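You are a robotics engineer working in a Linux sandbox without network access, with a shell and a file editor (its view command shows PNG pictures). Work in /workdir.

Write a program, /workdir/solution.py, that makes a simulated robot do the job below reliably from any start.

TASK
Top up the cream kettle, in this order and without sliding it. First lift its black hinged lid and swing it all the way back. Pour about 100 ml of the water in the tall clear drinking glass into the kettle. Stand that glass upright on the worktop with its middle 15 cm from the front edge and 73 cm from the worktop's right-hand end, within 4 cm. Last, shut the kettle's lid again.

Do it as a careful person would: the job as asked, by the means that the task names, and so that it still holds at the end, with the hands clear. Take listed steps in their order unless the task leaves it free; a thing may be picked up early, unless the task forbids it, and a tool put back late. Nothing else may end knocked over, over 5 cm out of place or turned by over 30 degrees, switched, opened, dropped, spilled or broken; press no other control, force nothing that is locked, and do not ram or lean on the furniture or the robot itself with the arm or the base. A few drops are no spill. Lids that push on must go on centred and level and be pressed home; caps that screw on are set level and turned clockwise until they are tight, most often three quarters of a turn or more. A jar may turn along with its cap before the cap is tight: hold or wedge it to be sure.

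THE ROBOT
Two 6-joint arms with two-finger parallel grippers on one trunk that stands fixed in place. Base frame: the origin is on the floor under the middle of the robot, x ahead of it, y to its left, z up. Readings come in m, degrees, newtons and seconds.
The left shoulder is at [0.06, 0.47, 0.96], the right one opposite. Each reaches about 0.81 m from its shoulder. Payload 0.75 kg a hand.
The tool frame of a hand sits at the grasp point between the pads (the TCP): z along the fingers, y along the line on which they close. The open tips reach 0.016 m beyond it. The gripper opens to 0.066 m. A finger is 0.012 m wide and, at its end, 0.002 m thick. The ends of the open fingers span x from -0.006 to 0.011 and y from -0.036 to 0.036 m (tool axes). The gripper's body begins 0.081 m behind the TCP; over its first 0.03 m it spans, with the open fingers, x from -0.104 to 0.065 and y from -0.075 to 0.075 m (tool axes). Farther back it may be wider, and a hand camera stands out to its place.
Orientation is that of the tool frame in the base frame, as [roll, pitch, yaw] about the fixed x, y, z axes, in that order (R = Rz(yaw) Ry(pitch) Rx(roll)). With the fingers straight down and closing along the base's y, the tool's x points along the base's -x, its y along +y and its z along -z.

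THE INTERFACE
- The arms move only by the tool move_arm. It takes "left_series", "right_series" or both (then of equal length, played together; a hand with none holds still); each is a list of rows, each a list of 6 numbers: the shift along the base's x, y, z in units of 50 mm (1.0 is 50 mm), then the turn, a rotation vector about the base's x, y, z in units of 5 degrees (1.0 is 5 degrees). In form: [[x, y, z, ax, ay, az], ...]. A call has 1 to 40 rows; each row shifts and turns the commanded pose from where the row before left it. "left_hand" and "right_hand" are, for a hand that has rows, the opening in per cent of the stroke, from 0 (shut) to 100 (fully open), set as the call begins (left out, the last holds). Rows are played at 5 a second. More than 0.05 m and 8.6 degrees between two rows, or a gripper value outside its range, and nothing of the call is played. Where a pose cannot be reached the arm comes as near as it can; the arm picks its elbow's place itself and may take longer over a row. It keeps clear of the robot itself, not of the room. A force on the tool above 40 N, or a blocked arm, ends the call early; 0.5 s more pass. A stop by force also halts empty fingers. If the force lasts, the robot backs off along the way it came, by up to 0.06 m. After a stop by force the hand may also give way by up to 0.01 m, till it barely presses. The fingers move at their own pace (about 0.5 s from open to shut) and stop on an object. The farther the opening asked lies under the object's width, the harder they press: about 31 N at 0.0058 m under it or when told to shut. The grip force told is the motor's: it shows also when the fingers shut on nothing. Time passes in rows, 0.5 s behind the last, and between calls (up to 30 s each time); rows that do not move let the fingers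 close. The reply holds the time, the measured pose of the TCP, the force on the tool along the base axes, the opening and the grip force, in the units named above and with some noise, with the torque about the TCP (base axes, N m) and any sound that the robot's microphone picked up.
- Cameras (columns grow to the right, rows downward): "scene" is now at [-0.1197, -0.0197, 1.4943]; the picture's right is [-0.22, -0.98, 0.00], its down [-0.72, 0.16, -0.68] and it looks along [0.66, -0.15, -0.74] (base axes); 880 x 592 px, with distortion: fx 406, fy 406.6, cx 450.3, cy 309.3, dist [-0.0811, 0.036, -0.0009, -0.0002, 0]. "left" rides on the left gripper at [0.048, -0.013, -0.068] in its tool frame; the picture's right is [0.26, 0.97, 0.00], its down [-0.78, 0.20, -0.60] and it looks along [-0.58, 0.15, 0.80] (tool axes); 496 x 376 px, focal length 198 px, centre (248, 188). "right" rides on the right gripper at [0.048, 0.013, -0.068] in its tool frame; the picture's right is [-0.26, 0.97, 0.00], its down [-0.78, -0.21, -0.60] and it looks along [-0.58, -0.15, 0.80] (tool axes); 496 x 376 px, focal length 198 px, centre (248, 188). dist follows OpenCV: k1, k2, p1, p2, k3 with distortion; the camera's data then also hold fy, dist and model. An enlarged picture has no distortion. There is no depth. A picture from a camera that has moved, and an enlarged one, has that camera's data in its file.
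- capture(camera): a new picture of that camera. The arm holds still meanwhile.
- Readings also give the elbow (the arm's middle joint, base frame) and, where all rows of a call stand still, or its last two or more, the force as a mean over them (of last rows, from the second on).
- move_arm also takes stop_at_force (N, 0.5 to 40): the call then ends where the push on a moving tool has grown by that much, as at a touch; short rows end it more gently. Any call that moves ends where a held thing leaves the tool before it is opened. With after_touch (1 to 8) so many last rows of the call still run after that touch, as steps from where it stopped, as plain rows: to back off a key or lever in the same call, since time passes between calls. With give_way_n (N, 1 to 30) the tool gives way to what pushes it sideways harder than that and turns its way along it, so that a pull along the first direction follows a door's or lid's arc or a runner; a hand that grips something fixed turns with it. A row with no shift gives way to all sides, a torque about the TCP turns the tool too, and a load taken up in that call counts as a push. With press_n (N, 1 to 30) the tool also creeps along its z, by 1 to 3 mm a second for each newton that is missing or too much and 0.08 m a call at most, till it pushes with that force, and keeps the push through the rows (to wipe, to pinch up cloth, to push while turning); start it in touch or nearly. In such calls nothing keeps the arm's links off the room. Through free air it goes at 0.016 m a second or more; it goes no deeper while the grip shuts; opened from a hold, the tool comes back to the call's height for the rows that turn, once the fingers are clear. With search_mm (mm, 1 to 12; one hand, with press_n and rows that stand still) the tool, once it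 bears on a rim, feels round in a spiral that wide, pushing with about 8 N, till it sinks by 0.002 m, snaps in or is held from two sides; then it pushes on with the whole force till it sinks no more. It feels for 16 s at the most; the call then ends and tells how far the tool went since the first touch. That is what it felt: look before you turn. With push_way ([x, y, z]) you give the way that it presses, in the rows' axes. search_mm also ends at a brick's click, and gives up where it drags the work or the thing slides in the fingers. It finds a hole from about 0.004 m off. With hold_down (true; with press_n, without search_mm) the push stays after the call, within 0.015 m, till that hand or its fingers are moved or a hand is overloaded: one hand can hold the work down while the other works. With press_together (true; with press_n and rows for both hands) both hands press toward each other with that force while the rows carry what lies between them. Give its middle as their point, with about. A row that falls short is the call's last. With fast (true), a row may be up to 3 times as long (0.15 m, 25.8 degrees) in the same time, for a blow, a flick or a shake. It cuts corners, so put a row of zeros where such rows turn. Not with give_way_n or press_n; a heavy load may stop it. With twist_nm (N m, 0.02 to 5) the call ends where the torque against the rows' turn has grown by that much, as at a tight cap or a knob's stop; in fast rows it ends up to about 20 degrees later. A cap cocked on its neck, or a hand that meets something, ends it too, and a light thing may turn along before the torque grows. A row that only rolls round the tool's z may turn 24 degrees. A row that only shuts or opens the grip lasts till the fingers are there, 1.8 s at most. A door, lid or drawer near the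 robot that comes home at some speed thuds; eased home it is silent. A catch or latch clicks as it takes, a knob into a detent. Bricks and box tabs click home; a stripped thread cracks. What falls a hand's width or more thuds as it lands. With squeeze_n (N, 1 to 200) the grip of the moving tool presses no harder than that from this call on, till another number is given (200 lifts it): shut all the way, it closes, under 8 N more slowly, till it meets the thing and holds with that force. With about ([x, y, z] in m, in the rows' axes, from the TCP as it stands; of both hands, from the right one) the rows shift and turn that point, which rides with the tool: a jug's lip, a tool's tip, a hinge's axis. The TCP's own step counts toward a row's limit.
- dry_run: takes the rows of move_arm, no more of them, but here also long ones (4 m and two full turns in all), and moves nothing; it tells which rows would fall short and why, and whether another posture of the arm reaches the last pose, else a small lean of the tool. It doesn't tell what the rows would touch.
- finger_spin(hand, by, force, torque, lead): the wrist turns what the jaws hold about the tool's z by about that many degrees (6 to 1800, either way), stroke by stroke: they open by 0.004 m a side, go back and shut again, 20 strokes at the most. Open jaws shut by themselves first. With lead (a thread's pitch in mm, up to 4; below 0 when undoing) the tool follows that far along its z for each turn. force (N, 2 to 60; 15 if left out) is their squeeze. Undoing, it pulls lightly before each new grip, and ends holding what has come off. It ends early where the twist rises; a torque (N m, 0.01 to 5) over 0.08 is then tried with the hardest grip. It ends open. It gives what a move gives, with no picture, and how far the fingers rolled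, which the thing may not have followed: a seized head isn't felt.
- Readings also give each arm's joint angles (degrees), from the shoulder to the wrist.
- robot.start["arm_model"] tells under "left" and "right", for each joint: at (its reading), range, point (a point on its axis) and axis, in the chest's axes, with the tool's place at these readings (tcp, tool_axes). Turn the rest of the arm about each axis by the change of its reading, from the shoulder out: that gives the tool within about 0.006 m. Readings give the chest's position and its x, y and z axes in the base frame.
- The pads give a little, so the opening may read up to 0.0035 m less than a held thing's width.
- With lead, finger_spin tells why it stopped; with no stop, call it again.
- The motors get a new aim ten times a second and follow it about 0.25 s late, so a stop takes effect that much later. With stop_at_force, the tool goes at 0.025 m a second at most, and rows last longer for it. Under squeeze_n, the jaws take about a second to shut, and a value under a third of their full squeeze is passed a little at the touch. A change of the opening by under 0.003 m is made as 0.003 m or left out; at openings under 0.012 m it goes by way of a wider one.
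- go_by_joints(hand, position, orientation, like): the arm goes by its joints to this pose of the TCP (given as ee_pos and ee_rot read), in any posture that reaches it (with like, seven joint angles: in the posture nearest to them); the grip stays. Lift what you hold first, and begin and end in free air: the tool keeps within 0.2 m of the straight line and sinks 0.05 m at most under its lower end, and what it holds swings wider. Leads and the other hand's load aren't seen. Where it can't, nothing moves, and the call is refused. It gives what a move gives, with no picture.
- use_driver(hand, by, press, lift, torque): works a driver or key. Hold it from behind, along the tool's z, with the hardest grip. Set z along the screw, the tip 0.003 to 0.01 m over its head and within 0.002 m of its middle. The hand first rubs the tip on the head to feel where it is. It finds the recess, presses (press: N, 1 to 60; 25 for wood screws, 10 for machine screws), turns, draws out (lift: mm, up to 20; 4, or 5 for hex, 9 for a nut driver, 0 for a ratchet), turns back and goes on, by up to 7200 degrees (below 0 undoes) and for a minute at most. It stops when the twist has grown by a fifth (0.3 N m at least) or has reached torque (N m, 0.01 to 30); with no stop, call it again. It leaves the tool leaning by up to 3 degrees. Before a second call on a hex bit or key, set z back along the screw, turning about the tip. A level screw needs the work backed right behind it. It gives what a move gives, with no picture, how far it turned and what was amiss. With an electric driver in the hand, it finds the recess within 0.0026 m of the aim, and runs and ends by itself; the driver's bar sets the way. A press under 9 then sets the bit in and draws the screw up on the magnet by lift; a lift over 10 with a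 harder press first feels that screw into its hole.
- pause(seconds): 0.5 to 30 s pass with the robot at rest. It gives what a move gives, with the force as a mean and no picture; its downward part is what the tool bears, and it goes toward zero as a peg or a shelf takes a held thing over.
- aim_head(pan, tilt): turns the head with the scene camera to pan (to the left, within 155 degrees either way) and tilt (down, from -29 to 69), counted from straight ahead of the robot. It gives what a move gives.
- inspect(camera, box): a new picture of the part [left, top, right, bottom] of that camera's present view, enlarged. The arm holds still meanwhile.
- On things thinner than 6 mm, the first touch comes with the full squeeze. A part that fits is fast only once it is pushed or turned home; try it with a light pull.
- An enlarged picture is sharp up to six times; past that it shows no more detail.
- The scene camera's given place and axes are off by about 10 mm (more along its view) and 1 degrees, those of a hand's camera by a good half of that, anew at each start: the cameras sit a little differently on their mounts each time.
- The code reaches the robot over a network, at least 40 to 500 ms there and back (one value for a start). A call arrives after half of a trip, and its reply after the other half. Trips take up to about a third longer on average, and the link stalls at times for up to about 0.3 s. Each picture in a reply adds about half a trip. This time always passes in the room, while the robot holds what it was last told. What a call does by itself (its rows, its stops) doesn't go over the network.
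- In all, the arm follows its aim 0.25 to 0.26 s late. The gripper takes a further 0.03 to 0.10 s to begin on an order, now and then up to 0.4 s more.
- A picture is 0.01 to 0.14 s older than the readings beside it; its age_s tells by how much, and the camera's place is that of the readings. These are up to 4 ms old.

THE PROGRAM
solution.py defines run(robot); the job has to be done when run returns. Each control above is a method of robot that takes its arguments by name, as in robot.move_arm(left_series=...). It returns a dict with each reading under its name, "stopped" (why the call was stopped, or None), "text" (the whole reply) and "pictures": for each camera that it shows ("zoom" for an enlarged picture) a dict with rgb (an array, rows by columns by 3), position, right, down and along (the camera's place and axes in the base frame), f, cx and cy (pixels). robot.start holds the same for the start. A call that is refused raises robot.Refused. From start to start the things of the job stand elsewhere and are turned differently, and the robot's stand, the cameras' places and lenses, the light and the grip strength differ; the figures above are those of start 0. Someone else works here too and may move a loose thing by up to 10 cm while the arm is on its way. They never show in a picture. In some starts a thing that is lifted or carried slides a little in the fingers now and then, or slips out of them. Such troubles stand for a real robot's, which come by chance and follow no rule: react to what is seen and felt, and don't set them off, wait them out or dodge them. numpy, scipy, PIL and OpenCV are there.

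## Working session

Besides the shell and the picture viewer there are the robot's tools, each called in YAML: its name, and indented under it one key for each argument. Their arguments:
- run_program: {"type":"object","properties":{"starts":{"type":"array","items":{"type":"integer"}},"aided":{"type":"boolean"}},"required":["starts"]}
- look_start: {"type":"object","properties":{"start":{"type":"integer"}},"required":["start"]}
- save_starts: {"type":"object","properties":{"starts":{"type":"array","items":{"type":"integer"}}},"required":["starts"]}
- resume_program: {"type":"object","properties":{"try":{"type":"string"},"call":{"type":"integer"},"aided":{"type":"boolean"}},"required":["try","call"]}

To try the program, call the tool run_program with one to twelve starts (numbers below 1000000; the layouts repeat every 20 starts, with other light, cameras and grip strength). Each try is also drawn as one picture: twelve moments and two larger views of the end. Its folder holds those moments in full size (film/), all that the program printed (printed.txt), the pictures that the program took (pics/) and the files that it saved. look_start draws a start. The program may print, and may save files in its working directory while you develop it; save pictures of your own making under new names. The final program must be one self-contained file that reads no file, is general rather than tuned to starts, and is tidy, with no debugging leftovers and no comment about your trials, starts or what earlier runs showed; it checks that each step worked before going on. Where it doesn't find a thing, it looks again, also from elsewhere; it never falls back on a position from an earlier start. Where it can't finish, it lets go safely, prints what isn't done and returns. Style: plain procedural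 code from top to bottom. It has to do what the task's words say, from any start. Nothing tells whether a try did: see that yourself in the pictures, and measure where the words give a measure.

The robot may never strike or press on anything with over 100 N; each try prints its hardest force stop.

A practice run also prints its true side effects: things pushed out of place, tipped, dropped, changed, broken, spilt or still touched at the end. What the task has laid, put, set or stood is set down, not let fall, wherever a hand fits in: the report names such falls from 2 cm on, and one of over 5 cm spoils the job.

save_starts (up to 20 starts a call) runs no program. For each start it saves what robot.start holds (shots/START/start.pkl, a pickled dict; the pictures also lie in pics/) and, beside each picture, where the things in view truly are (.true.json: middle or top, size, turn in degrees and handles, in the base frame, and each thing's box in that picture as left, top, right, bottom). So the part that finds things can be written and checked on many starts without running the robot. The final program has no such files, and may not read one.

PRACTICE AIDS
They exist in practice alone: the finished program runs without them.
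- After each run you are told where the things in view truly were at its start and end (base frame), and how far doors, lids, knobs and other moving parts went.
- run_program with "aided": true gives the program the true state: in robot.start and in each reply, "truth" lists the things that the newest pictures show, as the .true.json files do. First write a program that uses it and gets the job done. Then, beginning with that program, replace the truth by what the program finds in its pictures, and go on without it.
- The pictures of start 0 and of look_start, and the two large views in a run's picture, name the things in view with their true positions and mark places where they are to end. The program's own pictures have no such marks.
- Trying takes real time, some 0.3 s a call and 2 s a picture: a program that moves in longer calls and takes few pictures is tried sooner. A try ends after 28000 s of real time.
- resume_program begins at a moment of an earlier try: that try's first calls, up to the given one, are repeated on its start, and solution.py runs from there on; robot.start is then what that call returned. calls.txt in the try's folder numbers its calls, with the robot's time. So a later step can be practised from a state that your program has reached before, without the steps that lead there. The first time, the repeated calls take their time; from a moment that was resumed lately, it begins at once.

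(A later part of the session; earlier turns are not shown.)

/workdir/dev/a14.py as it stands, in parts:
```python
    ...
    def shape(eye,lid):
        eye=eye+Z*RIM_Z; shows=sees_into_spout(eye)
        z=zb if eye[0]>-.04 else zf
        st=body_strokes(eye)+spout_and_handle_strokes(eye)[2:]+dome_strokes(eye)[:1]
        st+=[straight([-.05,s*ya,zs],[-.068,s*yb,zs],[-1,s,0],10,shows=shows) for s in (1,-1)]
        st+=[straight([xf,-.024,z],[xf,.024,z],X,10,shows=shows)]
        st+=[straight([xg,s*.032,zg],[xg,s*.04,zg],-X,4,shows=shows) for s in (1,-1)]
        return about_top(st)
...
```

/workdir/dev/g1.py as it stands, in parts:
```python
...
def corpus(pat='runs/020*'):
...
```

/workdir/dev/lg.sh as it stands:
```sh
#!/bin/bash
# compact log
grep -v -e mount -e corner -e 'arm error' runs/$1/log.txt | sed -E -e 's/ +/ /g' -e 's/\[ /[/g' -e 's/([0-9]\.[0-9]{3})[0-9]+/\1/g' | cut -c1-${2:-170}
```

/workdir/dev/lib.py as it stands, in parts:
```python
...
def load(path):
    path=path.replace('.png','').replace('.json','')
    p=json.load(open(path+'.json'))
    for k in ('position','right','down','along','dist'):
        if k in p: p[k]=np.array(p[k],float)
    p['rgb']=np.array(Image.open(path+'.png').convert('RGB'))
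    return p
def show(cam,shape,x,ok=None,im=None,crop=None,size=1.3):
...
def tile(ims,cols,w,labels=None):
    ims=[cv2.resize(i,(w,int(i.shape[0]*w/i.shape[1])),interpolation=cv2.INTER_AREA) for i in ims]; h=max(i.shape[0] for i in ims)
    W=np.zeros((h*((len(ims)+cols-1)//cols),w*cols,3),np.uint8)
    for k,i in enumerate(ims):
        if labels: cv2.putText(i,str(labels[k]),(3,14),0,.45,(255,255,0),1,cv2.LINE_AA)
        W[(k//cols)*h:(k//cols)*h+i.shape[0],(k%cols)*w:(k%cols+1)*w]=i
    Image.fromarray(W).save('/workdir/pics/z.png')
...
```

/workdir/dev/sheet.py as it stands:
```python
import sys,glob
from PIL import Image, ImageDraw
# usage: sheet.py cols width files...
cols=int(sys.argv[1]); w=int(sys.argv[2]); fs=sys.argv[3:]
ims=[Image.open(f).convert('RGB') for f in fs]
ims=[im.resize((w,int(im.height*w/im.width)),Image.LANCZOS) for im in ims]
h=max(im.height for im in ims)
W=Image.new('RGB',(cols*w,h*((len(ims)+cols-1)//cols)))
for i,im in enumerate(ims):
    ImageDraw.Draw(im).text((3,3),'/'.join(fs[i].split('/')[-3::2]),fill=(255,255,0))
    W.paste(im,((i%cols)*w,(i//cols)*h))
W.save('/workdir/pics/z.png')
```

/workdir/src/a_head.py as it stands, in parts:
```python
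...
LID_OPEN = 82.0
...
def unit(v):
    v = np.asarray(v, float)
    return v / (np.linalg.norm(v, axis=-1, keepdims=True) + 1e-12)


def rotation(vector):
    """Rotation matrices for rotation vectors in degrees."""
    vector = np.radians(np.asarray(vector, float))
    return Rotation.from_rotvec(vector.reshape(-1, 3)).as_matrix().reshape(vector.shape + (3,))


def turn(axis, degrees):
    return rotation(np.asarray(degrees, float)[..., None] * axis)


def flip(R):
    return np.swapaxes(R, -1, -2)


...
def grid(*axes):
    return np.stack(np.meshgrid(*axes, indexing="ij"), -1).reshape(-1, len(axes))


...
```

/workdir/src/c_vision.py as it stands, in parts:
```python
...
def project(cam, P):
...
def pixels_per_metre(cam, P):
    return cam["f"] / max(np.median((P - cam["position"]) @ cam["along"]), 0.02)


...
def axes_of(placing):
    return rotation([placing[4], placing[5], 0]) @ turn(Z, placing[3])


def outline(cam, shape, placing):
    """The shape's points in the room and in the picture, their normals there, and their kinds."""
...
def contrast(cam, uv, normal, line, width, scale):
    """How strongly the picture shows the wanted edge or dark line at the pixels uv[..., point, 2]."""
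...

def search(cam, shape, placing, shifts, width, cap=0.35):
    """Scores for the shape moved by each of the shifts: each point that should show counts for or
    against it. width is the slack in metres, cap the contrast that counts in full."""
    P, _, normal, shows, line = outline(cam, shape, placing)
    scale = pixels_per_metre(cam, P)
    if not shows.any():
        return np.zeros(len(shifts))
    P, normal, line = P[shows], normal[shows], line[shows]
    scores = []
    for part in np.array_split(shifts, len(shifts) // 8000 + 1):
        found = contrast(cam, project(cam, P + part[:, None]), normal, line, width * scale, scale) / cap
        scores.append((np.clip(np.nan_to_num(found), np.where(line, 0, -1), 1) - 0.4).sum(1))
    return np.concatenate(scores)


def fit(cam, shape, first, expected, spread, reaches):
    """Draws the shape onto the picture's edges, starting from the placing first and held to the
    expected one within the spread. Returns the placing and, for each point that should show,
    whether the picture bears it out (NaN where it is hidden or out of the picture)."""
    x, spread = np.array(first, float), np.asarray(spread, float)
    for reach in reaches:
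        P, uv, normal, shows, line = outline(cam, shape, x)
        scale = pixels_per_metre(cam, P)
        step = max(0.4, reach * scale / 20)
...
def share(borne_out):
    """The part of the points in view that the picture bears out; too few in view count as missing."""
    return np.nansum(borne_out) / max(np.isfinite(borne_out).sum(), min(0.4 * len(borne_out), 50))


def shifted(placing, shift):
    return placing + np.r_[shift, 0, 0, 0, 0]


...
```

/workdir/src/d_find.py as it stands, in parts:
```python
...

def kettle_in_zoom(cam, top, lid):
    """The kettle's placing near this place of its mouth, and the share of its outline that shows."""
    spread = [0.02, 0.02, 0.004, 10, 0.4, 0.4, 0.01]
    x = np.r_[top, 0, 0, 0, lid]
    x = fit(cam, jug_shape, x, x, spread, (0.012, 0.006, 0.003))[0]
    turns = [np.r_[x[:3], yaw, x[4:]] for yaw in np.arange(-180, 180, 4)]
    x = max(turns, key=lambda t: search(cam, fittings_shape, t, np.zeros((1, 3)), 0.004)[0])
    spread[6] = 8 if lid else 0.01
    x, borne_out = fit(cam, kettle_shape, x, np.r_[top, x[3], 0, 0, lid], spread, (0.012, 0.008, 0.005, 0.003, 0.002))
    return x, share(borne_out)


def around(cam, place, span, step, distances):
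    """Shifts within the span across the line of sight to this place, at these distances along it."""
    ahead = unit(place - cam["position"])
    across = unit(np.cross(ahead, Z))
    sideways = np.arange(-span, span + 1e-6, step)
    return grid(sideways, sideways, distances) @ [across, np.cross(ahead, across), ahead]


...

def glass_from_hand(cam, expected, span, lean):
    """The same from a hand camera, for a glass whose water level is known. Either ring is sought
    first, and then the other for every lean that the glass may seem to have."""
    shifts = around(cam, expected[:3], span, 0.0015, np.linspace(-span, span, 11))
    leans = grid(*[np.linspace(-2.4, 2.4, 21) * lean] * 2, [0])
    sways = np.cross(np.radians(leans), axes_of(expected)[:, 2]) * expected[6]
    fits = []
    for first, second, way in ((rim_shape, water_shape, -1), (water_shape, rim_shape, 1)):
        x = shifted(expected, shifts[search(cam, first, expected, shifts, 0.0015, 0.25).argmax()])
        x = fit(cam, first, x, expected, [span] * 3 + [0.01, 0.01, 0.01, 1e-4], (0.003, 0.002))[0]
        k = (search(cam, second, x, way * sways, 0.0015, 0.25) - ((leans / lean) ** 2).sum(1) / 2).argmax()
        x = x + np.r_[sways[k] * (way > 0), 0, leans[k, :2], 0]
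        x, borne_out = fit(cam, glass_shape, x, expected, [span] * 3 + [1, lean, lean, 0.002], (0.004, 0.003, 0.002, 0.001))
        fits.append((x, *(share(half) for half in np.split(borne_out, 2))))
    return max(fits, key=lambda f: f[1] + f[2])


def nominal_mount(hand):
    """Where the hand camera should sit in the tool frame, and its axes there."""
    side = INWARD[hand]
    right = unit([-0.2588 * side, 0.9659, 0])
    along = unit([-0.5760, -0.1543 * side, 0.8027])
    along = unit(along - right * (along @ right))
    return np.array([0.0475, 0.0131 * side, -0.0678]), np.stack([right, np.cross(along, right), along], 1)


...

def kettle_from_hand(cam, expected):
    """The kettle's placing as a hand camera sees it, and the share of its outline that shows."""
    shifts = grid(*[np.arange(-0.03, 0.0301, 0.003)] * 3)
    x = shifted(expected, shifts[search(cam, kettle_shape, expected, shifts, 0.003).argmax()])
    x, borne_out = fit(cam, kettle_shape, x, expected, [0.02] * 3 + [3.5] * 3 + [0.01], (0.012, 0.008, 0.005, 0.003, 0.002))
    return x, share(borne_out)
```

View /workdir/pics/z.png

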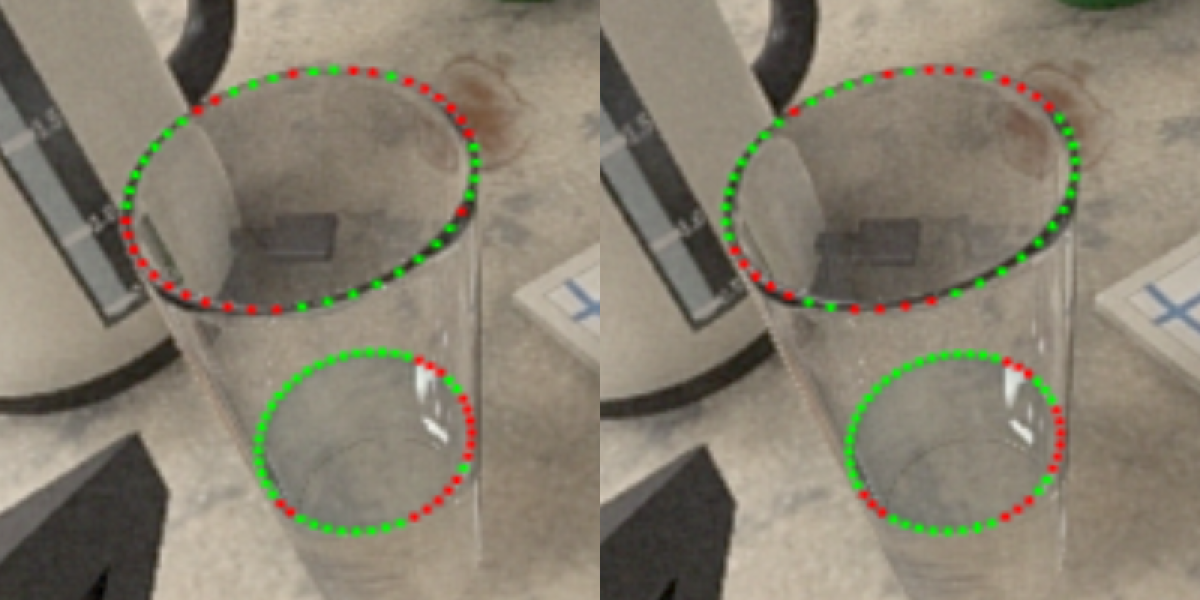

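```bash
cd /workdir && cp -r src src_v2 && python3 - <<'EOF'
import re
s=open('src/c_vision.py').read()
old=s[s.index('def search('):s.index('def fit(')]
new='''def search(cam, shape, placing, moves, width, cap=0.35):
    """Scores for the shape after each of the moves: a shift, and perhaps a small turn in degrees.
    Each point that should show counts for or against it. width is the slack in metres, cap the
    contrast that counts in full."""
    P, _, normal, shows, line = outline(cam, shape, placing)
    scale = pixels_per_metre(cam, P)
    if not shows.any():
        return np.zeros(len(moves))
    P, normal, line = P[shows], normal[shows], line[shows]
    scores = []
    for part in np.array_split(moves, len(moves) // 8000 + 1):
        there = P if part.shape[1] == 3 else placing[:3] + (P - placing[:3]) @ flip(rotation(part[:, 3:]))
        found = contrast(cam, project(cam, there + part[:, None, :3]), normal, line, width * scale, scale) / cap
        scores.append((np.clip(np.nan_to_num(found), np.where(line, 0, -1), 1) - 0.4).sum(1))
    return np.concatenate(scores)


'''
s=s.replace(old,new)
s=s.replace('''def shifted(placing, shift):
    return placing + np.r_[shift, 0, 0, 0, 0]
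''','''def shifted(placing, move):
    move = np.r_[move, 0, 0, 0]
    return placing + np.r_[move[:3], move[5], move[3:5], 0]
''')
open('src/c_vision.py','w').write(s)
s=open('src/d_find.py').read()
old=s[s.index('def glass_from_hand('):s.index('def nominal_mount(')]
new='''def glass_from_hand(cam, expected, span, lean):
    """The same from a hand camera, for a glass whose water level is known. Either ring is sought
    first, and then the glass is swayed about that ring till the other one fits too."""
    shifts = around(cam, expected[:3], span, 0.0015, np.linspace(-span, span, 11))
    leanings = [shifted(expected, np.r_[0, 0, 0, tip]) for tip in grid(*[[-1.3 * lean, 0, 1.3 * lean]] * 2)]
    tips = grid(np.linspace(-span, span, 7) / 2, *[np.linspace(-2.4, 2.4, 21) * lean] * 2, [0])
    fits = []
    for ring, below in ((rim_shape, 0), (water_shape, expected[6])):
        scores = np.array([search(cam, ring, x, shifts, 0.0015, 0.25) for x in leanings])
        k, i = np.unravel_index(scores.argmax(), scores.shape)
        x = fit(cam, ring, shifted(leanings[k], shifts[i]), expected, [span] * 3 + [1, lean, lean, 1e-4], (0.003, 0.002))[0]
        middle = x[:3] - axes_of(x)[:, 2] * below
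        x = np.r_[middle + axes_of(expected)[:, 2] * below, expected[3:]]
        moves = np.c_[tips[:, :1] * unit(middle - cam["position"]) + np.cross(np.radians(tips[:, 1:]), x[:3] - middle), tips[:, 1:]]
        x = shifted(x, moves[(search(cam, glass_shape, x, moves, 0.0015, 0.25) - (tips[:, 1:] ** 2).sum(1) / lean ** 2 / 2).argmax()])
        x, borne_out = fit(cam, glass_shape, x, expected, [span] * 3 + [1, lean, lean, 0.002], (0.004, 0.003, 0.002, 0.001))
        fits.append((x, *(share(half) for half in np.split(borne_out, 2))))
    return max(fits, key=lambda f: f[1] + f[2])


'''
s=s.replace(old,new)
open('src/d_find.py','w').write(s)
EOF
cat > dev/g4.py <<'EOF'
exec(open('dev/g1.py').read().split("if __name__")[0])
ims=[];labels=[]
for name,hand,n,cam,exp,x0 in corpus('runs/0*'):
    if n or 'rgb' not in cam: continue
    t=time.time(); x,a,b=glass_from_hand(cam,exp,.027,4); t=time.time()-t
    ok0=fit(cam,glass_shape,x0,x0,[1e-5]*7,(.001,))[1]
    print(name,hand,((x-x0)[:3]*1000).round(1),x[4:6].round(1),x0[4:6].round(1),round(a,2),round(b,2),'old',[round(float(share(h)),2) for h in np.split(ok0,2)],round(t,1))
    ims.append(show(cam,glass_shape,x,crop=1.3,size=.5)); labels.append(name[4:])
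tile(ims,10,180,labels)
EOF
python3 dev/g4.py
```

```text
013_start1/07 right [ 0.1 -0.1 -0.1] [ 2.6 -2.1] [ 2.5 -2.1] 0.92 0.88 old [0.92, 0.9] 1.2
013_start1/15 left [0.1 0.  0. ] [0.7 1.6] [0.8 1.5] 0.54 0.75 old [0.52, 0.75] 1.2
013_start2/07 right [ 0.2  0.2 -0.2] [0.2 1.3] [0.2 1.2] 0.54 0.73 old [0.52, 0.77] 1.2
013_start2/25 left [-0.  -0.1 -0. ] [ 0.8 -0.9] [ 0.7 -0.9] 0.75 0.83 old [0.73, 0.85] 1.2
014_start20/08 right [-0.1 -0.1  0.1] [-1.1 -0.8] [-1.1 -0.7] 0.77 0.75 old [0.79, 0.73] 1.2
014_start20/22 left [-0.2  2.9  0.8] [ 4.1 -0.9] [2.4 1.4] 0.44 0.65 old [0.44, 0.23] 1.2
014_start20/27 left [-3.1 -1.7  5.3] [ 2.9 -1.6] [0.  0.4] 0.52 0.65 old [0.17, 0.58] 1.2
014_start20/31 left [ 2.  -4.2  1. ] [ 3.8 -0.5] [ 0.7 -1.2] 0.4 0.58 old [0.17, 0.65] 1.3
014_start20/36 left [-2.3 -0.8  8.3] [ 2.6 -1.6] [-0.7 -0. ] 0.5 0.65 old [0.06, 0.62] 1.3
014_start23/08 right [ 0.4  0.3 -0.3] [1.3 1.9] [1.1 1.7] 0.75 0.83 old [0.69, 0.83] 1.3
014_start23/28 right [-0.3 -0.1  0. ] [ 0.2 -2.6] [ 0.2 -2.5] 0.92 0.58 old [0.92, 0.58] 1.3
014_start23/36 left [-0.   0.1  0.1] [0.5 2.2] [0.5 2. ] 0.58 0.48 old [0.58, 0.48] 1.3
014_start26/14 right [ 3.2 -7.3 -0.3] [6.  2.8] [0.7 0.6] 0.56 0.73 old [0.23, 0.46] 1.2
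014_start26/19 right [ 4.9 -4.9 -1.1] [6.2 3.9] [1.1 0.6] 0.62 0.67 old [0.25, 0.52] 1.2
014_start26/24 right [ 4.1 -7.3 -0.5] [6.6 2.8] [ 1. -0.] 0.5 0.81 old [0.27, 0.52] 1.2
014_start28/08 right [ 6.1 -1.1 -7.2] [5.9 2.6] [ 1.2 -0.1] 0.67 0.9 old [0.08, 0.73] 1.2
014_start28/13 right [ 4.8 -2.5 -4.6] [5.7 2.7] [1.8 0.2] 0.73 0.88 old [0.12, 0.67] 1.2
014_start28/18 right [ 5.2 -3.4 -4.8] [5.9 2.6] [ 1.3 -0. ] 0.71 0.94 old [0.1, 0.67] 1.2
014_start28/23 right [ 5.7 -2.5 -5.3] [5.9 2.6] [ 1.3 -0.3] 0.73 0.88 old [0.08, 0.77] 1.2
014_start32/08 right [ 3.5 -6.6  1.4] [3.9 3.5] [ 1.3 -0. ] 0.58 0.94 old [0.15, 0.79] 1.2
014_start32/13 right [ 3.1 -0.6 -2.2] [4.  3.8] [2.8 1.8] 0.62 0.96 old [0.23, 0.94] 1.2
014_start32/27 right [ -0.8 -12.5  -1.9] [ 5.5 -0.9] [-0.2 -0.3] 0.65 0.85 old [0.12, 0.67] 1.2
014_start32/32 right [ -1.8 -10.4   0.8] [ 5.3 -1.1] [ 0.3 -0.5] 0.85 0.81 old [0.29, 0.73] 1.2
014_start32/37 right [-3.1 -9.6  1. ] [ 5.2 -1.1] [ 0.7 -0.2] 0.79 0.81 old [0.21, 0.69] 1.2
014_start33/18 right [ 0.  0. -0.] [ 0.6 -0.1] [ 0.6 -0.1] 0.79 1.0 old [0.79, 1.0] 1.2
014_start36/08 right [ 0. -0. -0.] [-1.3 -0.3] [-1.3 -0.3] 0.67 0.81 old [0.67, 0.81] 1.2
014_start36/16 left [ 0.3 -0.9 -0.4] [2.7 1.5] [2.  0.8] 0.69 0.71 old [0.73, 0.69] 1.2
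020_start80/09 right [-0.4 -1.2  1. ] [-1.4  0.4] [-0.1  1.3] 0.73 0.44 old [0.69, 0.17] 1.2
020_start80/14 right [-0. -0.  0.] [-1.3  0.4] [-1.4  0.4] 0.77 0.4 old [0.77, 0.38] 1.2
020_start80/28 left [ 0. -0. -0.] [3. 0.] [ 3. -0.] 0.6 0.58 old [0.6, 0.58] 1.2
020_start81/09 right [ 0.  0. -0.] [ 2.4 -1.6] [ 2.4 -1.7] 0.81 0.67 old [0.81, 0.69] 1.2
020_start82/09 right [ 0.   0.1 -0.1] [0.9 0.5] [0.9 0.5] 0.71 0.77 old [0.67, 0.77] 1.2
020_start82/29 left [-0.  0.  0.] [ 0.9 -0.5] [ 0.9 -0.5] 0.77 0.77 old [0.77, 0.77] 1.2
020_start83/09 right [-0.1  0.9 -0.7] [0.5 2.2] [0.5 2.4] 0.56 0.92 old [0.56, 0.94] 1.1
020_start83/35 right [ 0.2 -0.2 -0.2] [ 0.6 -1.4] [ 0.5 -1.4] 0.79 0.6 old [0.75, 0.6] 1.1
020_start84/09 right [-0. -0.  0.] [-1.2  0.8] [-1.2  0.8] 0.75 0.6 old [0.75, 0.6] 1.2
020_start84/23 right [-0.  0.  0.] [ 1.1 -1. ] [ 1.1 -1. ] 0.83 0.83 old [0.88, 0.81] 1.1
020_start84/31 left [-0.1  0.3  0.2] [-2.6  1.1] [-2.6  1.1] 0.73 0.67 old [0.75, 0.6] 1.2
020_start85/09 right [-0.  0.  0.] [ 0.6 -1.4] [ 0.6 -1.4] 0.85 0.75 old [0.88, 0.75] 1.2
020_start85/17 left [-0. -0. -0.] [ 3.4 -2.7] [ 3.4 -2.6] 0.9 0.67 old [0.9, 0.65] 1.2
020_start85/43 left [ 0.  -0.1 -0.1] [ 4.1 -2.4] [ 4.1 -2.5] 0.88 0.81 old [0.9, 0.81] 1.1
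020_start86/09 right [  9.7   2.6 -10.1] [6.  3.6] [ 2.7 -3.1] 0.52 0.62 old [0.19, 0.58] 1.2
020_start86/14 right [-0.8 -1.3 -1.7] [6.3 3.6] [4.6 4.1] 0.62 0.58 old [0.15, 0.5] 1.1
020_start86/19 right [-2.2 -3.9  4.5] [6.2 3.6] [4.4 5.2] 0.6 0.65 old [0.4, 0.38] 1.2
020_start86/24 right [-0.7 -3.3 -3.2] [6.3 3.6] [2.7 4. ] 0.6 0.58 old [0.17, 0.46] 1.2
020_start87/35 right [ 1.   2.  -1.4] [-1.2  1. ] [-1.   0.6] 0.88 0.48 old [0.79, 0.56] 1.2
020_start87/49 right [ 0. -0. -0.] [ 1.4 -0.8] [ 1.4 -0.9] 0.83 0.73 old [0.83, 0.73] 1.2
020_start87/57 left [-0.1 -0.7 -0.2] [ 4.3 -3. ] [ 3.9 -2.9] 0.5 0.73 old [0.48, 0.75] 1.2
```

View /workdir/pics/z.png

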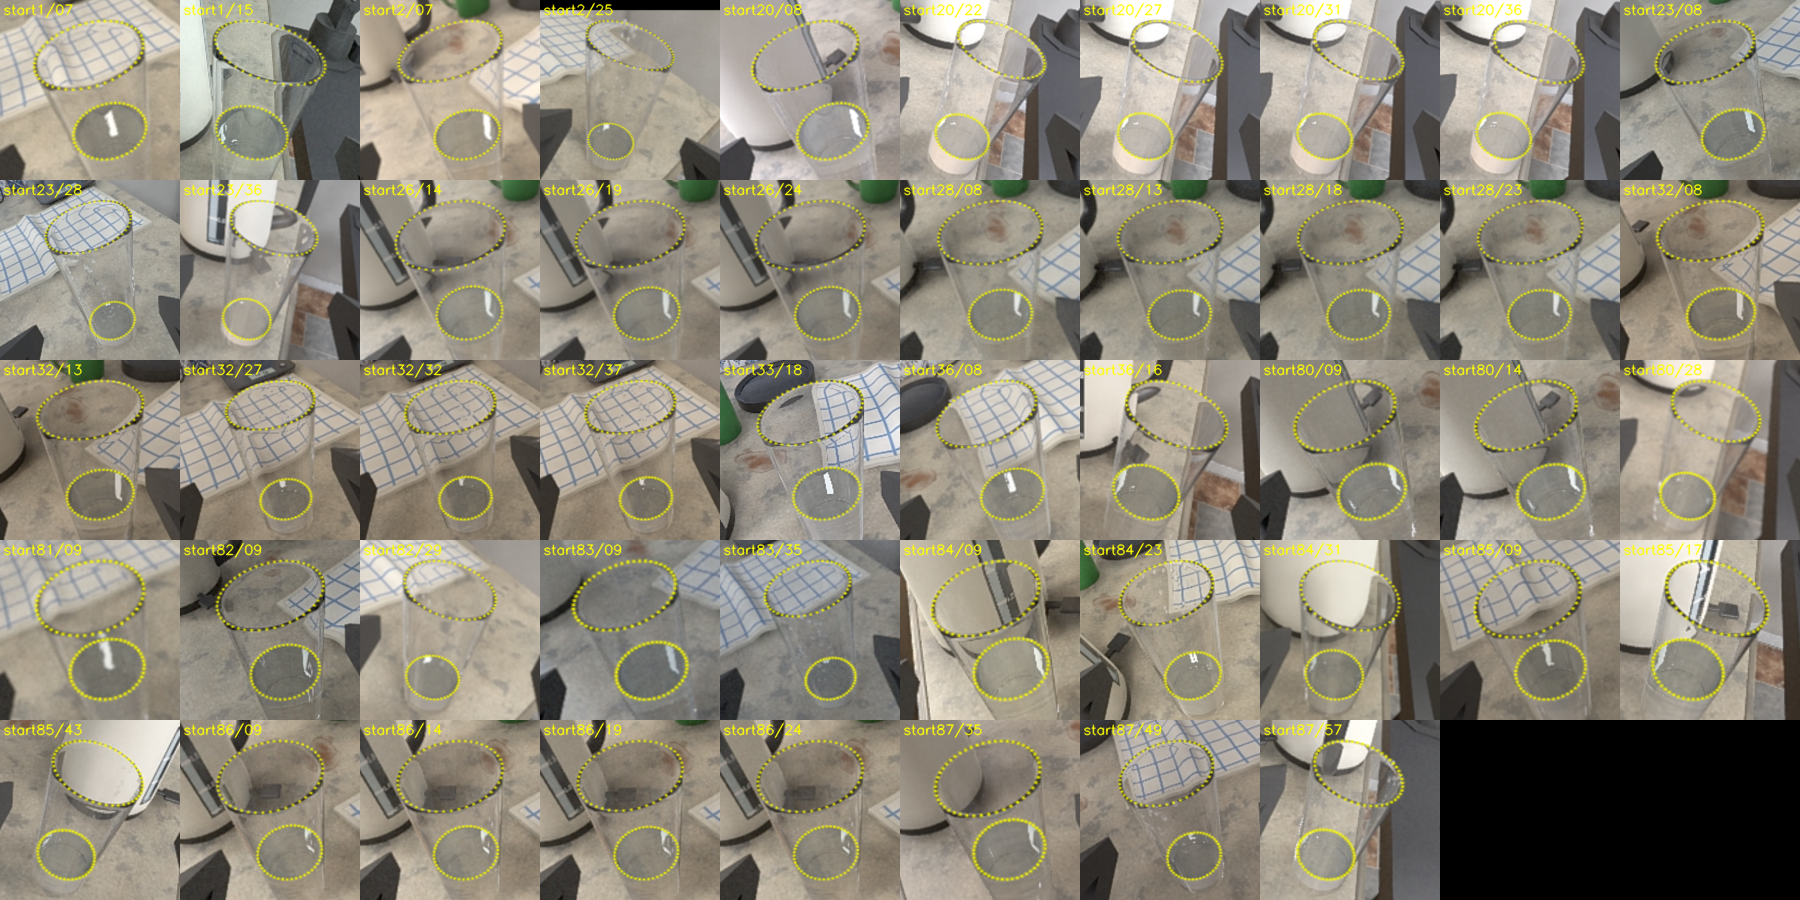

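```bash
cd /workdir && cat > dev/g5.py <<'EOF'
exec(open('dev/g1.py').read().split("if __name__")[0])
rng=np.random.default_rng(0); r=[]
for name,hand,n,cam,exp,x0 in corpus('runs/020*'):
    if n or 'rgb' not in cam: continue
    for t in range(2):
        while 1:
            a=rng.uniform(0,360); d=turn(Z,a)@X*rng.uniform(.07,.1); u=project(cam,exp[:3]+d-Z*.04)
            if 100<u[0]<400 and 40<u[1]<300: break
        x,a,b=glass_from_hand(cam,shifted(exp,d),.027,4); r.append((round(float(a+b),2),round(float(a),2),round(float(b),2),int(np.linalg.norm(x[:3]-x0[:3])*1000)))
print(sorted(r)[::-1][:14])
EOF
python3 dev/g5.py; bash dev/lg.sh 020_start87 200 | grep -E "knob|kettle|TROUBLE" | head -40; grep mount runs/020_start87/log.txt; python3 dev/sheet.py 4 450 runs/020_start87/d0[3-6]*.jpg runs/020_start87/d{09,10,11,12}*.jpg
```

```text
[(1.54, 0.77, 0.77, 0), (0.79, 0.31, 0.48, 16), (0.77, 0.62, 0.15, 119), (0.73, 0.29, 0.44, 82), (0.69, 0.17, 0.52, 43), (0.68, 0.34, 0.33, 58), (0.65, 0.17, 0.48, 75), (0.58, 0.46, 0.12, 57), (0.55, 0.21, 0.34, 99), (0.52, 0.23, 0.29, 105), (0.51, 0.31, 0.2, 85), (0.51, 0.08, 0.43, 78), (0.5, 0.19, 0.31, 74), (0.48, 0.25, 0.23, 89)]
[8] d01 kettle [0.326 -0.095 1.105 92.286 0.066 0.201 0. ] [(0.821), (0.513)]
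[14] d03 knob look left 45.0 0.68 [-0.031 -0.012 0.004] [0.043 -3.100 -0.000] [81.1 11.7 92.3 -111.7 50.4 -28.4]
[16] d04 knob look left 30.0 0.393 [-0.024 -0.009 0.015] [-0.114 -0.49 -0.000] [84.7 14.1 83.9 -96.9 49.3 -56.9]
[18] d05 knob look left 15.0 0.408 [-0.017 -0.015 0.008] [-1.086 0.098 -2.835] [85. 18. 73.7 -78.5 52. -85.3]
[20] d06 knob look left 0.0 0.606 [-0.017 -0.011 0.016] [-0.017 -2.741 -4.042] [85.3 23.5 62.4 -65. 59.3 -110. ]
[22] knob grip 0.021 [0.065 1.514 0.088] [-30.773 20. 0.002 ]
[40] d07 kettle [0.327 -0.092 1.105 94.599 0.206 -0.047 0. ] [(0.615), (0.555)]
[45] d09 knob look left 45.0 0.16 [-0.025 -0.007 0.006] [0.284 -1.080 -0.000] [80.5 10.4 93.6 -113.7 50.8 -28. ]
[47] d10 knob look left 30.0 0.451 [-0.024 -0.013 0.009] [0.675 -1.741 -0.705] [80.5 12.7 86. -96.2 45.7 -55.5]
[49] d11 knob look left 15.0 0.626 [-0.019 -0.013 0.012] [0.655 -2.704 -4.893] [80.7 16.2 76.1 -77.3 47.7 -84.5]
[51] d12 knob look left 0.0 0.625 [-0.016 -0.010 0.016] [-0.027 -2.613 -4.610] [82.4 20.7 64.5 -63.4 51.5 -112.4]
[54] knob grip 0.022 [0.838 2.987 -0.784 ] [-30.532 20. 0.002]
[72] d13 kettle [0.331 -0.087 1.105 94.076 0.212 -0.050 0. ] [(0.629), (0.554)]
[77] d15 knob look left 45.0 0.24 [-0.031 -0.012 0.004] [0.603 -3.242 -0.010] [79.7 9.6 94.5 -113.3 50.1 -27.5]
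[79] d16 knob look left 30.0 0.443 [-0.022 -0.012 0.012] [1.325 -0.568 -1.006] [80.2 11.9 86.6 -95.8 45.4 -55.6]
[81] d17 knob look left 15.0 0.549 [-0.017 -0.010 0.013] [0.385 -1.243 -5.458] [80.3 15.5 76.9 -76.9 47.2 -84.6]
[83] d18 knob look left 0.0 0.552 [-0.014 -0.012 0.016] [0.697 -1.608 -3.294] [80.5 20.8 65.6 -62.6 54.8 -109.8]
[84] d19 TROUBLE the kettle is not where it was
[91] d21 kettle [0.332 -0.087 1.105 94.159 0.036 0.187 0. ] [(0.827), (0.379)]
[97] d23 knob look left 45.0 0.66 [-0.030 -0.017 0.009] [3.051 -2.541 0.012] [80.8 10.5 94.1 -113.1 51.3 -27.4]
[99] d24 knob look left 30.0 0.309 [-0.023 -0.009 0.016] [-0.32 -0.269 -0.013] [84. 13.9 82.5 -93.6 48.5 -62.2]
[101] d25 knob look left 15.0 0.412 [-0.015 -0.013 0.01 ] [-1.305 0.09 -3.575] [84.4 17.4 72.4 -75.3 51.6 -91. ]
[103] d26 knob look left 0.0 0.655 [-0.015 -0.009 0.018 ] [-0.623 -1.903 -4.843] [84.5 23.6 59.9 -62.1 59.4 -115.3]
[105] knob grip 0.021 [-1.477 1.236 -0.225] [-29.962 20. 0.002 ]
[123] d27 kettle [0.333 -0.084 1.104 97.162 0.165 -0.071 0. ] [(0.602), (0.565)]
[128] d29 knob look left 45.0 0.26 [-0.027 -0.016 0.002] [0.498 -0.129 -0.335] [81.2 11.2 91.3 -108.5 54.3 -31.7]
[130] d30 knob look left 30.0 0.657 [-0.027 -0.016 0.010] [1.552 -3.409 0.058] [81.3 13.9 83.7 -93.5 50.7 -57.1]
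[132] d31 knob look left 15.0 0.381 [-0.013 -0.013 0.007] [-2.027 0.981 -2.985] [85.1 20.7 68.2 -77.6 57.4 -88.1]
[134] d32 knob look left 0.0 0.618 [-0.016 -0.010 0.017] [-0.289 -2.687 -4.095] [85.1 26.2 56.5 -65.4 64.5 -111.2]
[136] knob grip 0.021 [-0.183 0.921 0.395] [-25.74 20. 0.002]
[154] d33 kettle [0.335 -0.080 1.104 97.606 0.048 -0.011 82.829] [(0.596), (0.818)]
[171] d39 kettle check [-0.000 0. -0.001 0.032 0.022 -0.013 0.779] 0.812 0.548
[192] d47 kettle [0.335 -0.080 1.104 97.686 0.057 -0.011 82.748] [(0.589), (0.823)]
[217] d55 kettle [0.335 -0.080 1.104 97.736 0.051 -0.010 82.744] [(0.596), (0.823)]
[244] d63 kettle [0.335 -0.080 1.104 97.681 0.058 -0.014 82.754 ] [(0.589), (0.818)]
[250] d65 kettle check [-0.000 0.000 -0.000 -0.139 0.013 -0.038 0.634] 0.84 0.571
[254] d66 kettle [0.335 -0.081 1.105 98.158 0.086 0.205 0. ] [(0.841), (0.497)]
[6] mount left [(([ 0.0046, -0.0032, -0.0047]), 1.0)]
[6] mount right [(([0.0064, 0.0027, 0.0018]), 0.91)]
```

View /workdir/pics/z.png

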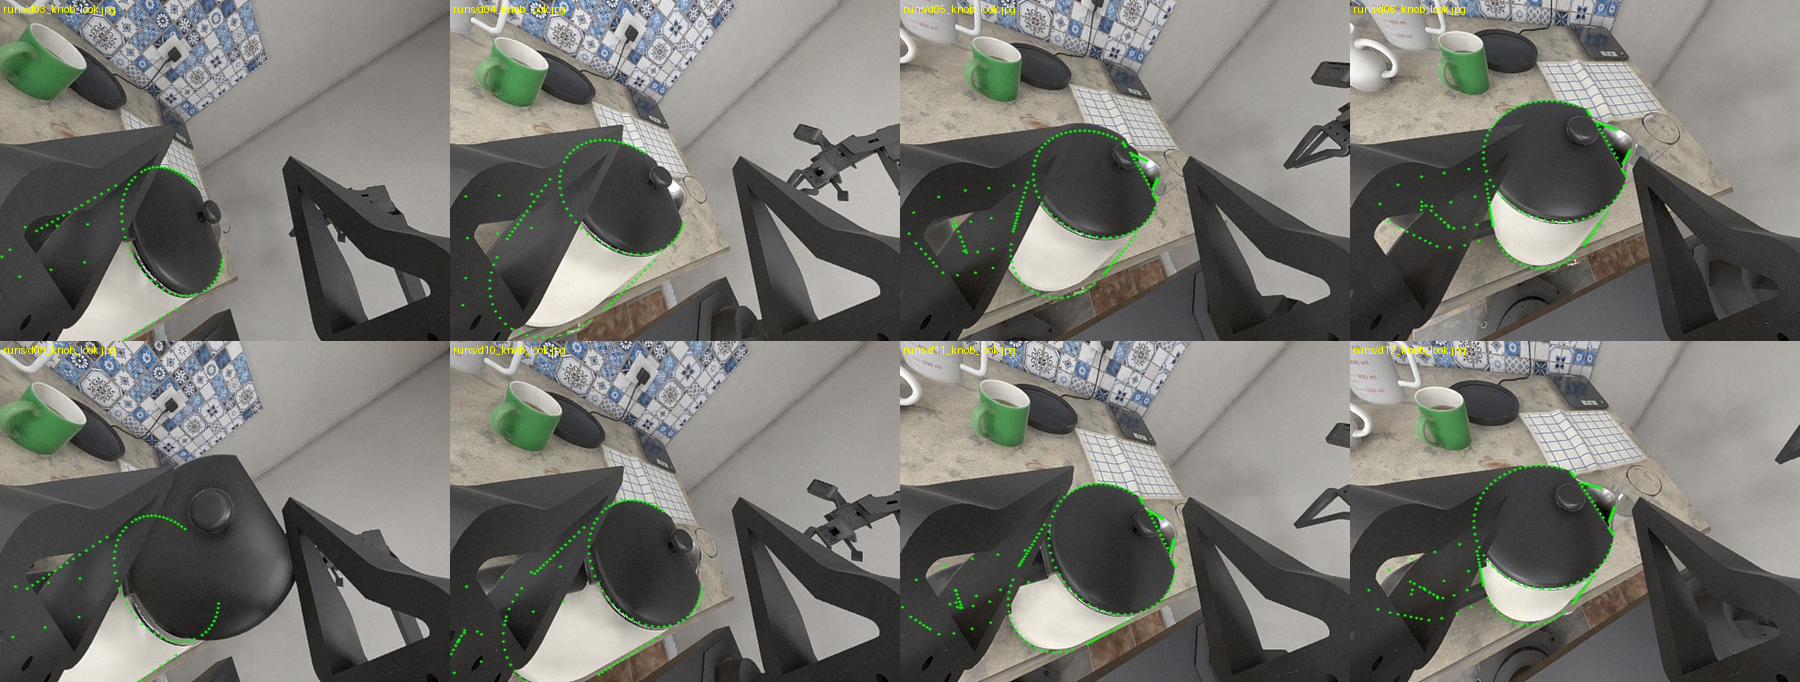

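```bash
cd /workdir && cat > dev/k1.py <<'EOF'
exec(open('dev/lib.py').read())
ims=[]
for n in ('07','33'):
    cam,x,_=pickle.load(open(f'runs/020_start87/d{n}.pkl','rb'))
    for lid in (0,82):
        y,s=kettle_in_zoom(cam,x[:3],lid); print(n,lid,y,s)
        y,ok=fit(cam,kettle_shape,y,y,[1e-5]*7,(.002,))
        ims.append(show(cam,kettle_shape,y,ok,size=3))
tile(ims,4,450)
EOF
python3 dev/k1.py
```

```text
07 0 [ 0.3279 -0.0919  1.1029 94.2144 -0.0479 -0.5225  0.    ] 0.6887417218543046
07 82 [ 0.3274 -0.092   1.1056 24.9061  0.0794 -0.1472 81.5647] 0.5555555555555556
33 0 [ 0.3358 -0.0806  1.1022 97.3019 -0.0889 -0.4855  0.    ] 0.6821192052980133
33 82 [ 0.3356 -0.0809  1.1048 97.619   0.0514 -0.0036 82.834 ] 0.8181818181818182
```

View /workdir/pics/z.png

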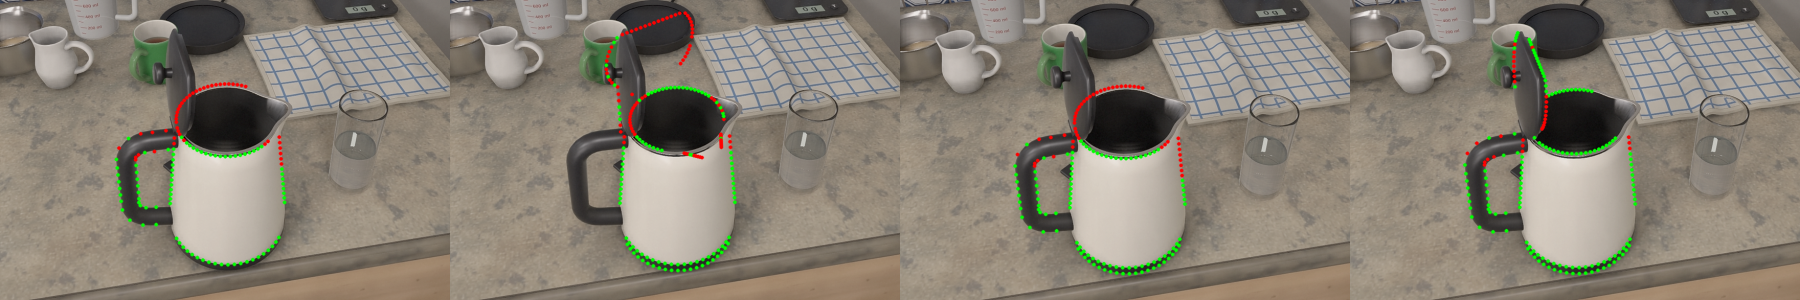

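```bash
cd /workdir && python3 - <<'EOF'
s=open('src/d_find.py').read()
old=s[s.index('def kettle_in_zoom('):s.index('def around(')]
new='''def kettle_in_zoom(cam, top):
    """The kettle's placing near this place of its mouth, and the share of its outline that shows."""
    x = np.r_[top, 0, 0, 0, 0]
    x = fit(cam, jug_shape, x, x, [0.02, 0.02, 0.004, 10, 0.4, 0.4, 1], (0.012, 0.006, 0.003))[0]
    yaws = np.arange(-180, 180, 4)
    scores = np.array([[search(cam, fittings_shape, np.r_[x[:3], yaw, x[4:6], lid], np.zeros((1, 3)), 0.004)[0]
                        for yaw in yaws] for lid in (0, LID_OPEN)]).max(0)
    peaks = [k for k in np.argsort(-scores) if scores[k] >= np.roll(scores, 3 - k)[:7].max()]
    fits = [fit(cam, kettle_shape, np.r_[x[:3], yaw, x[4:6], lid], np.r_[top, yaw, 0, 0, lid],
                [0.02, 0.02, 0.004, 10, 0.4, 0.4, 8 if lid else 0.01], (0.012, 0.008, 0.005, 0.003, 0.002))
            for yaw in yaws[peaks[:3]] for lid in (0, LID_OPEN)]
    x, borne_out = max(fits, key=lambda f: np.nansum(f[1] - 0.5))
    return x, share(borne_out)


'''
s=s.replace(old,new)
old=s[s.index('def kettle_from_hand('):]
new='''def kettle_from_hand(cam, expected):
    """The kettle's placing as a hand camera sees it, and the share of its outline that shows."""
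    dice, fits = np.random.default_rng(0), []
    shifts = grid(*[np.arange(-0.036, 0.0361, 0.004)] * 3)
    for tip in grid(*[[-3, 3]] * 3):
        x = shifted(expected, np.r_[0, 0, 0, tip])
        x = shifted(x, shifts[search(cam, kettle_shape, x, shifts, 0.004).argmax()])
        for size in (1, 0.5):
            moves = dice.normal(size=(2000, 6)) * np.repeat([0.003, 2], 3) * size
            x = shifted(x, moves[search(cam, kettle_shape, x, moves, 0.003 * size).argmax()])
        fits.append(fit(cam, kettle_shape, x, expected, [0.02] * 3 + [3.5] * 3 + [0.01], (0.008, 0.005, 0.003, 0.002)))
    x, borne_out = max(fits, key=lambda f: np.nansum(f[1] - 0.4))
    return x, share(borne_out)
'''
s=s.replace(old,new)
open('src/d_find.py','w').write(s)
EOF
cat > dev/k2.py <<'EOF'
exec(open('dev/lib.py').read())
import re
ims=[];labels=[]
for d in sorted(glob.glob(sys.argv[1])):
    if not os.path.exists(d+'/log.txt'): continue
    out=[]
    for l in open(d+'/log.txt'):
        m=re.match(r'\[\d+\] d(\d+) kettle \[',l)
        if m:
            x=pickle.load(open(f'{d}/d{m[1]}.pkl','rb'))[1]; exp=np.r_[x[:2],1.106,x[3],0,0,0]
        m=re.match(r'\[\d+\] d(\d+) knob look (\w+) (\S+) (\S+)',l)
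        if m and len(out)<int(sys.argv[2]):
            cam,x0,_=pickle.load(open(f'{d}/d{m[1]}.pkl','rb')); t=time.time(); x,s=kettle_from_hand(cam,exp)
            out.append(f'{float(m[4]):.2f}>{s:.2f} {np.linalg.norm(x[:3]-x0[:3])*1000:.0f}mm {(x-exp)[[4,5,3]].round().astype(int)}')
            ok=fit(cam,kettle_shape,x,x,[1e-5]*7,(.002,))[1]
            ims.append(show(cam,kettle_shape,x,ok,size=1.5)[60:,60:380]); labels.append(d[9:]+' %.2f'%s)
    print(d[5:],' | '.join(out),round(time.time()-t,1),flush=True)
tile(ims,8,230,labels)
EOF
python3 dev/k2.py 'runs/020*' 4
```

```text
020_start80 0.60>0.60 0mm [ 2 -2  0] | 0.82>0.84 0mm [ 2 -2  0] | 0.94>0.96 0mm [ 2 -2 -2] | 0.90>0.90 0mm [ 1 -2 -2] 1.9
020_start81 0.77>0.80 1mm [ 1  0 -2] | 0.84>0.84 0mm [ 2  0 -1] | 0.81>0.82 0mm [ 2  0 -1] | 0.74>0.73 0mm [ 2 -1 -1] 1.9
020_start82 0.64>0.64 0mm [1 1 0] | 0.72>0.73 0mm [1 1 2] | 0.81>0.83 0mm [1 1 1] | 0.73>0.76 0mm [1 2 0] 2.0
020_start83 0.68>0.68 1mm [ 2 -1 -1] | 0.68>0.26 39mm [-1  0  1] | 0.74>0.76 0mm [-1  2  3] | 0.78>0.79 0mm [-2  3  3] 1.9
020_start84 0.38>0.38 14mm [1 0 0] | 0.79>0.79 0mm [-2  2  1] | 0.89>0.88 0mm [-2  2  2] | 0.85>0.86 0mm [-2  2  2] 1.8
020_start85 0.84>0.84 0mm [0 0 0] | 0.73>0.77 1mm [-1 -1  2] | 0.86>0.86 0mm [ 0 -1  2] | 0.82>0.82 0mm [ 1 -1  2] 1.8
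020_start86 0.34>0.36 7mm [ 2 -2  0] | 0.67>0.73 3mm [ 3 -3  0] | 0.92>0.92 0mm [ 3 -4 -3] | 0.86>0.86 0mm [ 3 -4 -3] 1.9
020_start87 0.68>0.76 2mm [ 2 -3  0] | 0.39>0.78 7mm [ 2 -4  0] | 0.41>0.78 7mm [ 1 -4 -4] | 0.61>0.85 2mm [ 0 -4 -4] 2.0
```

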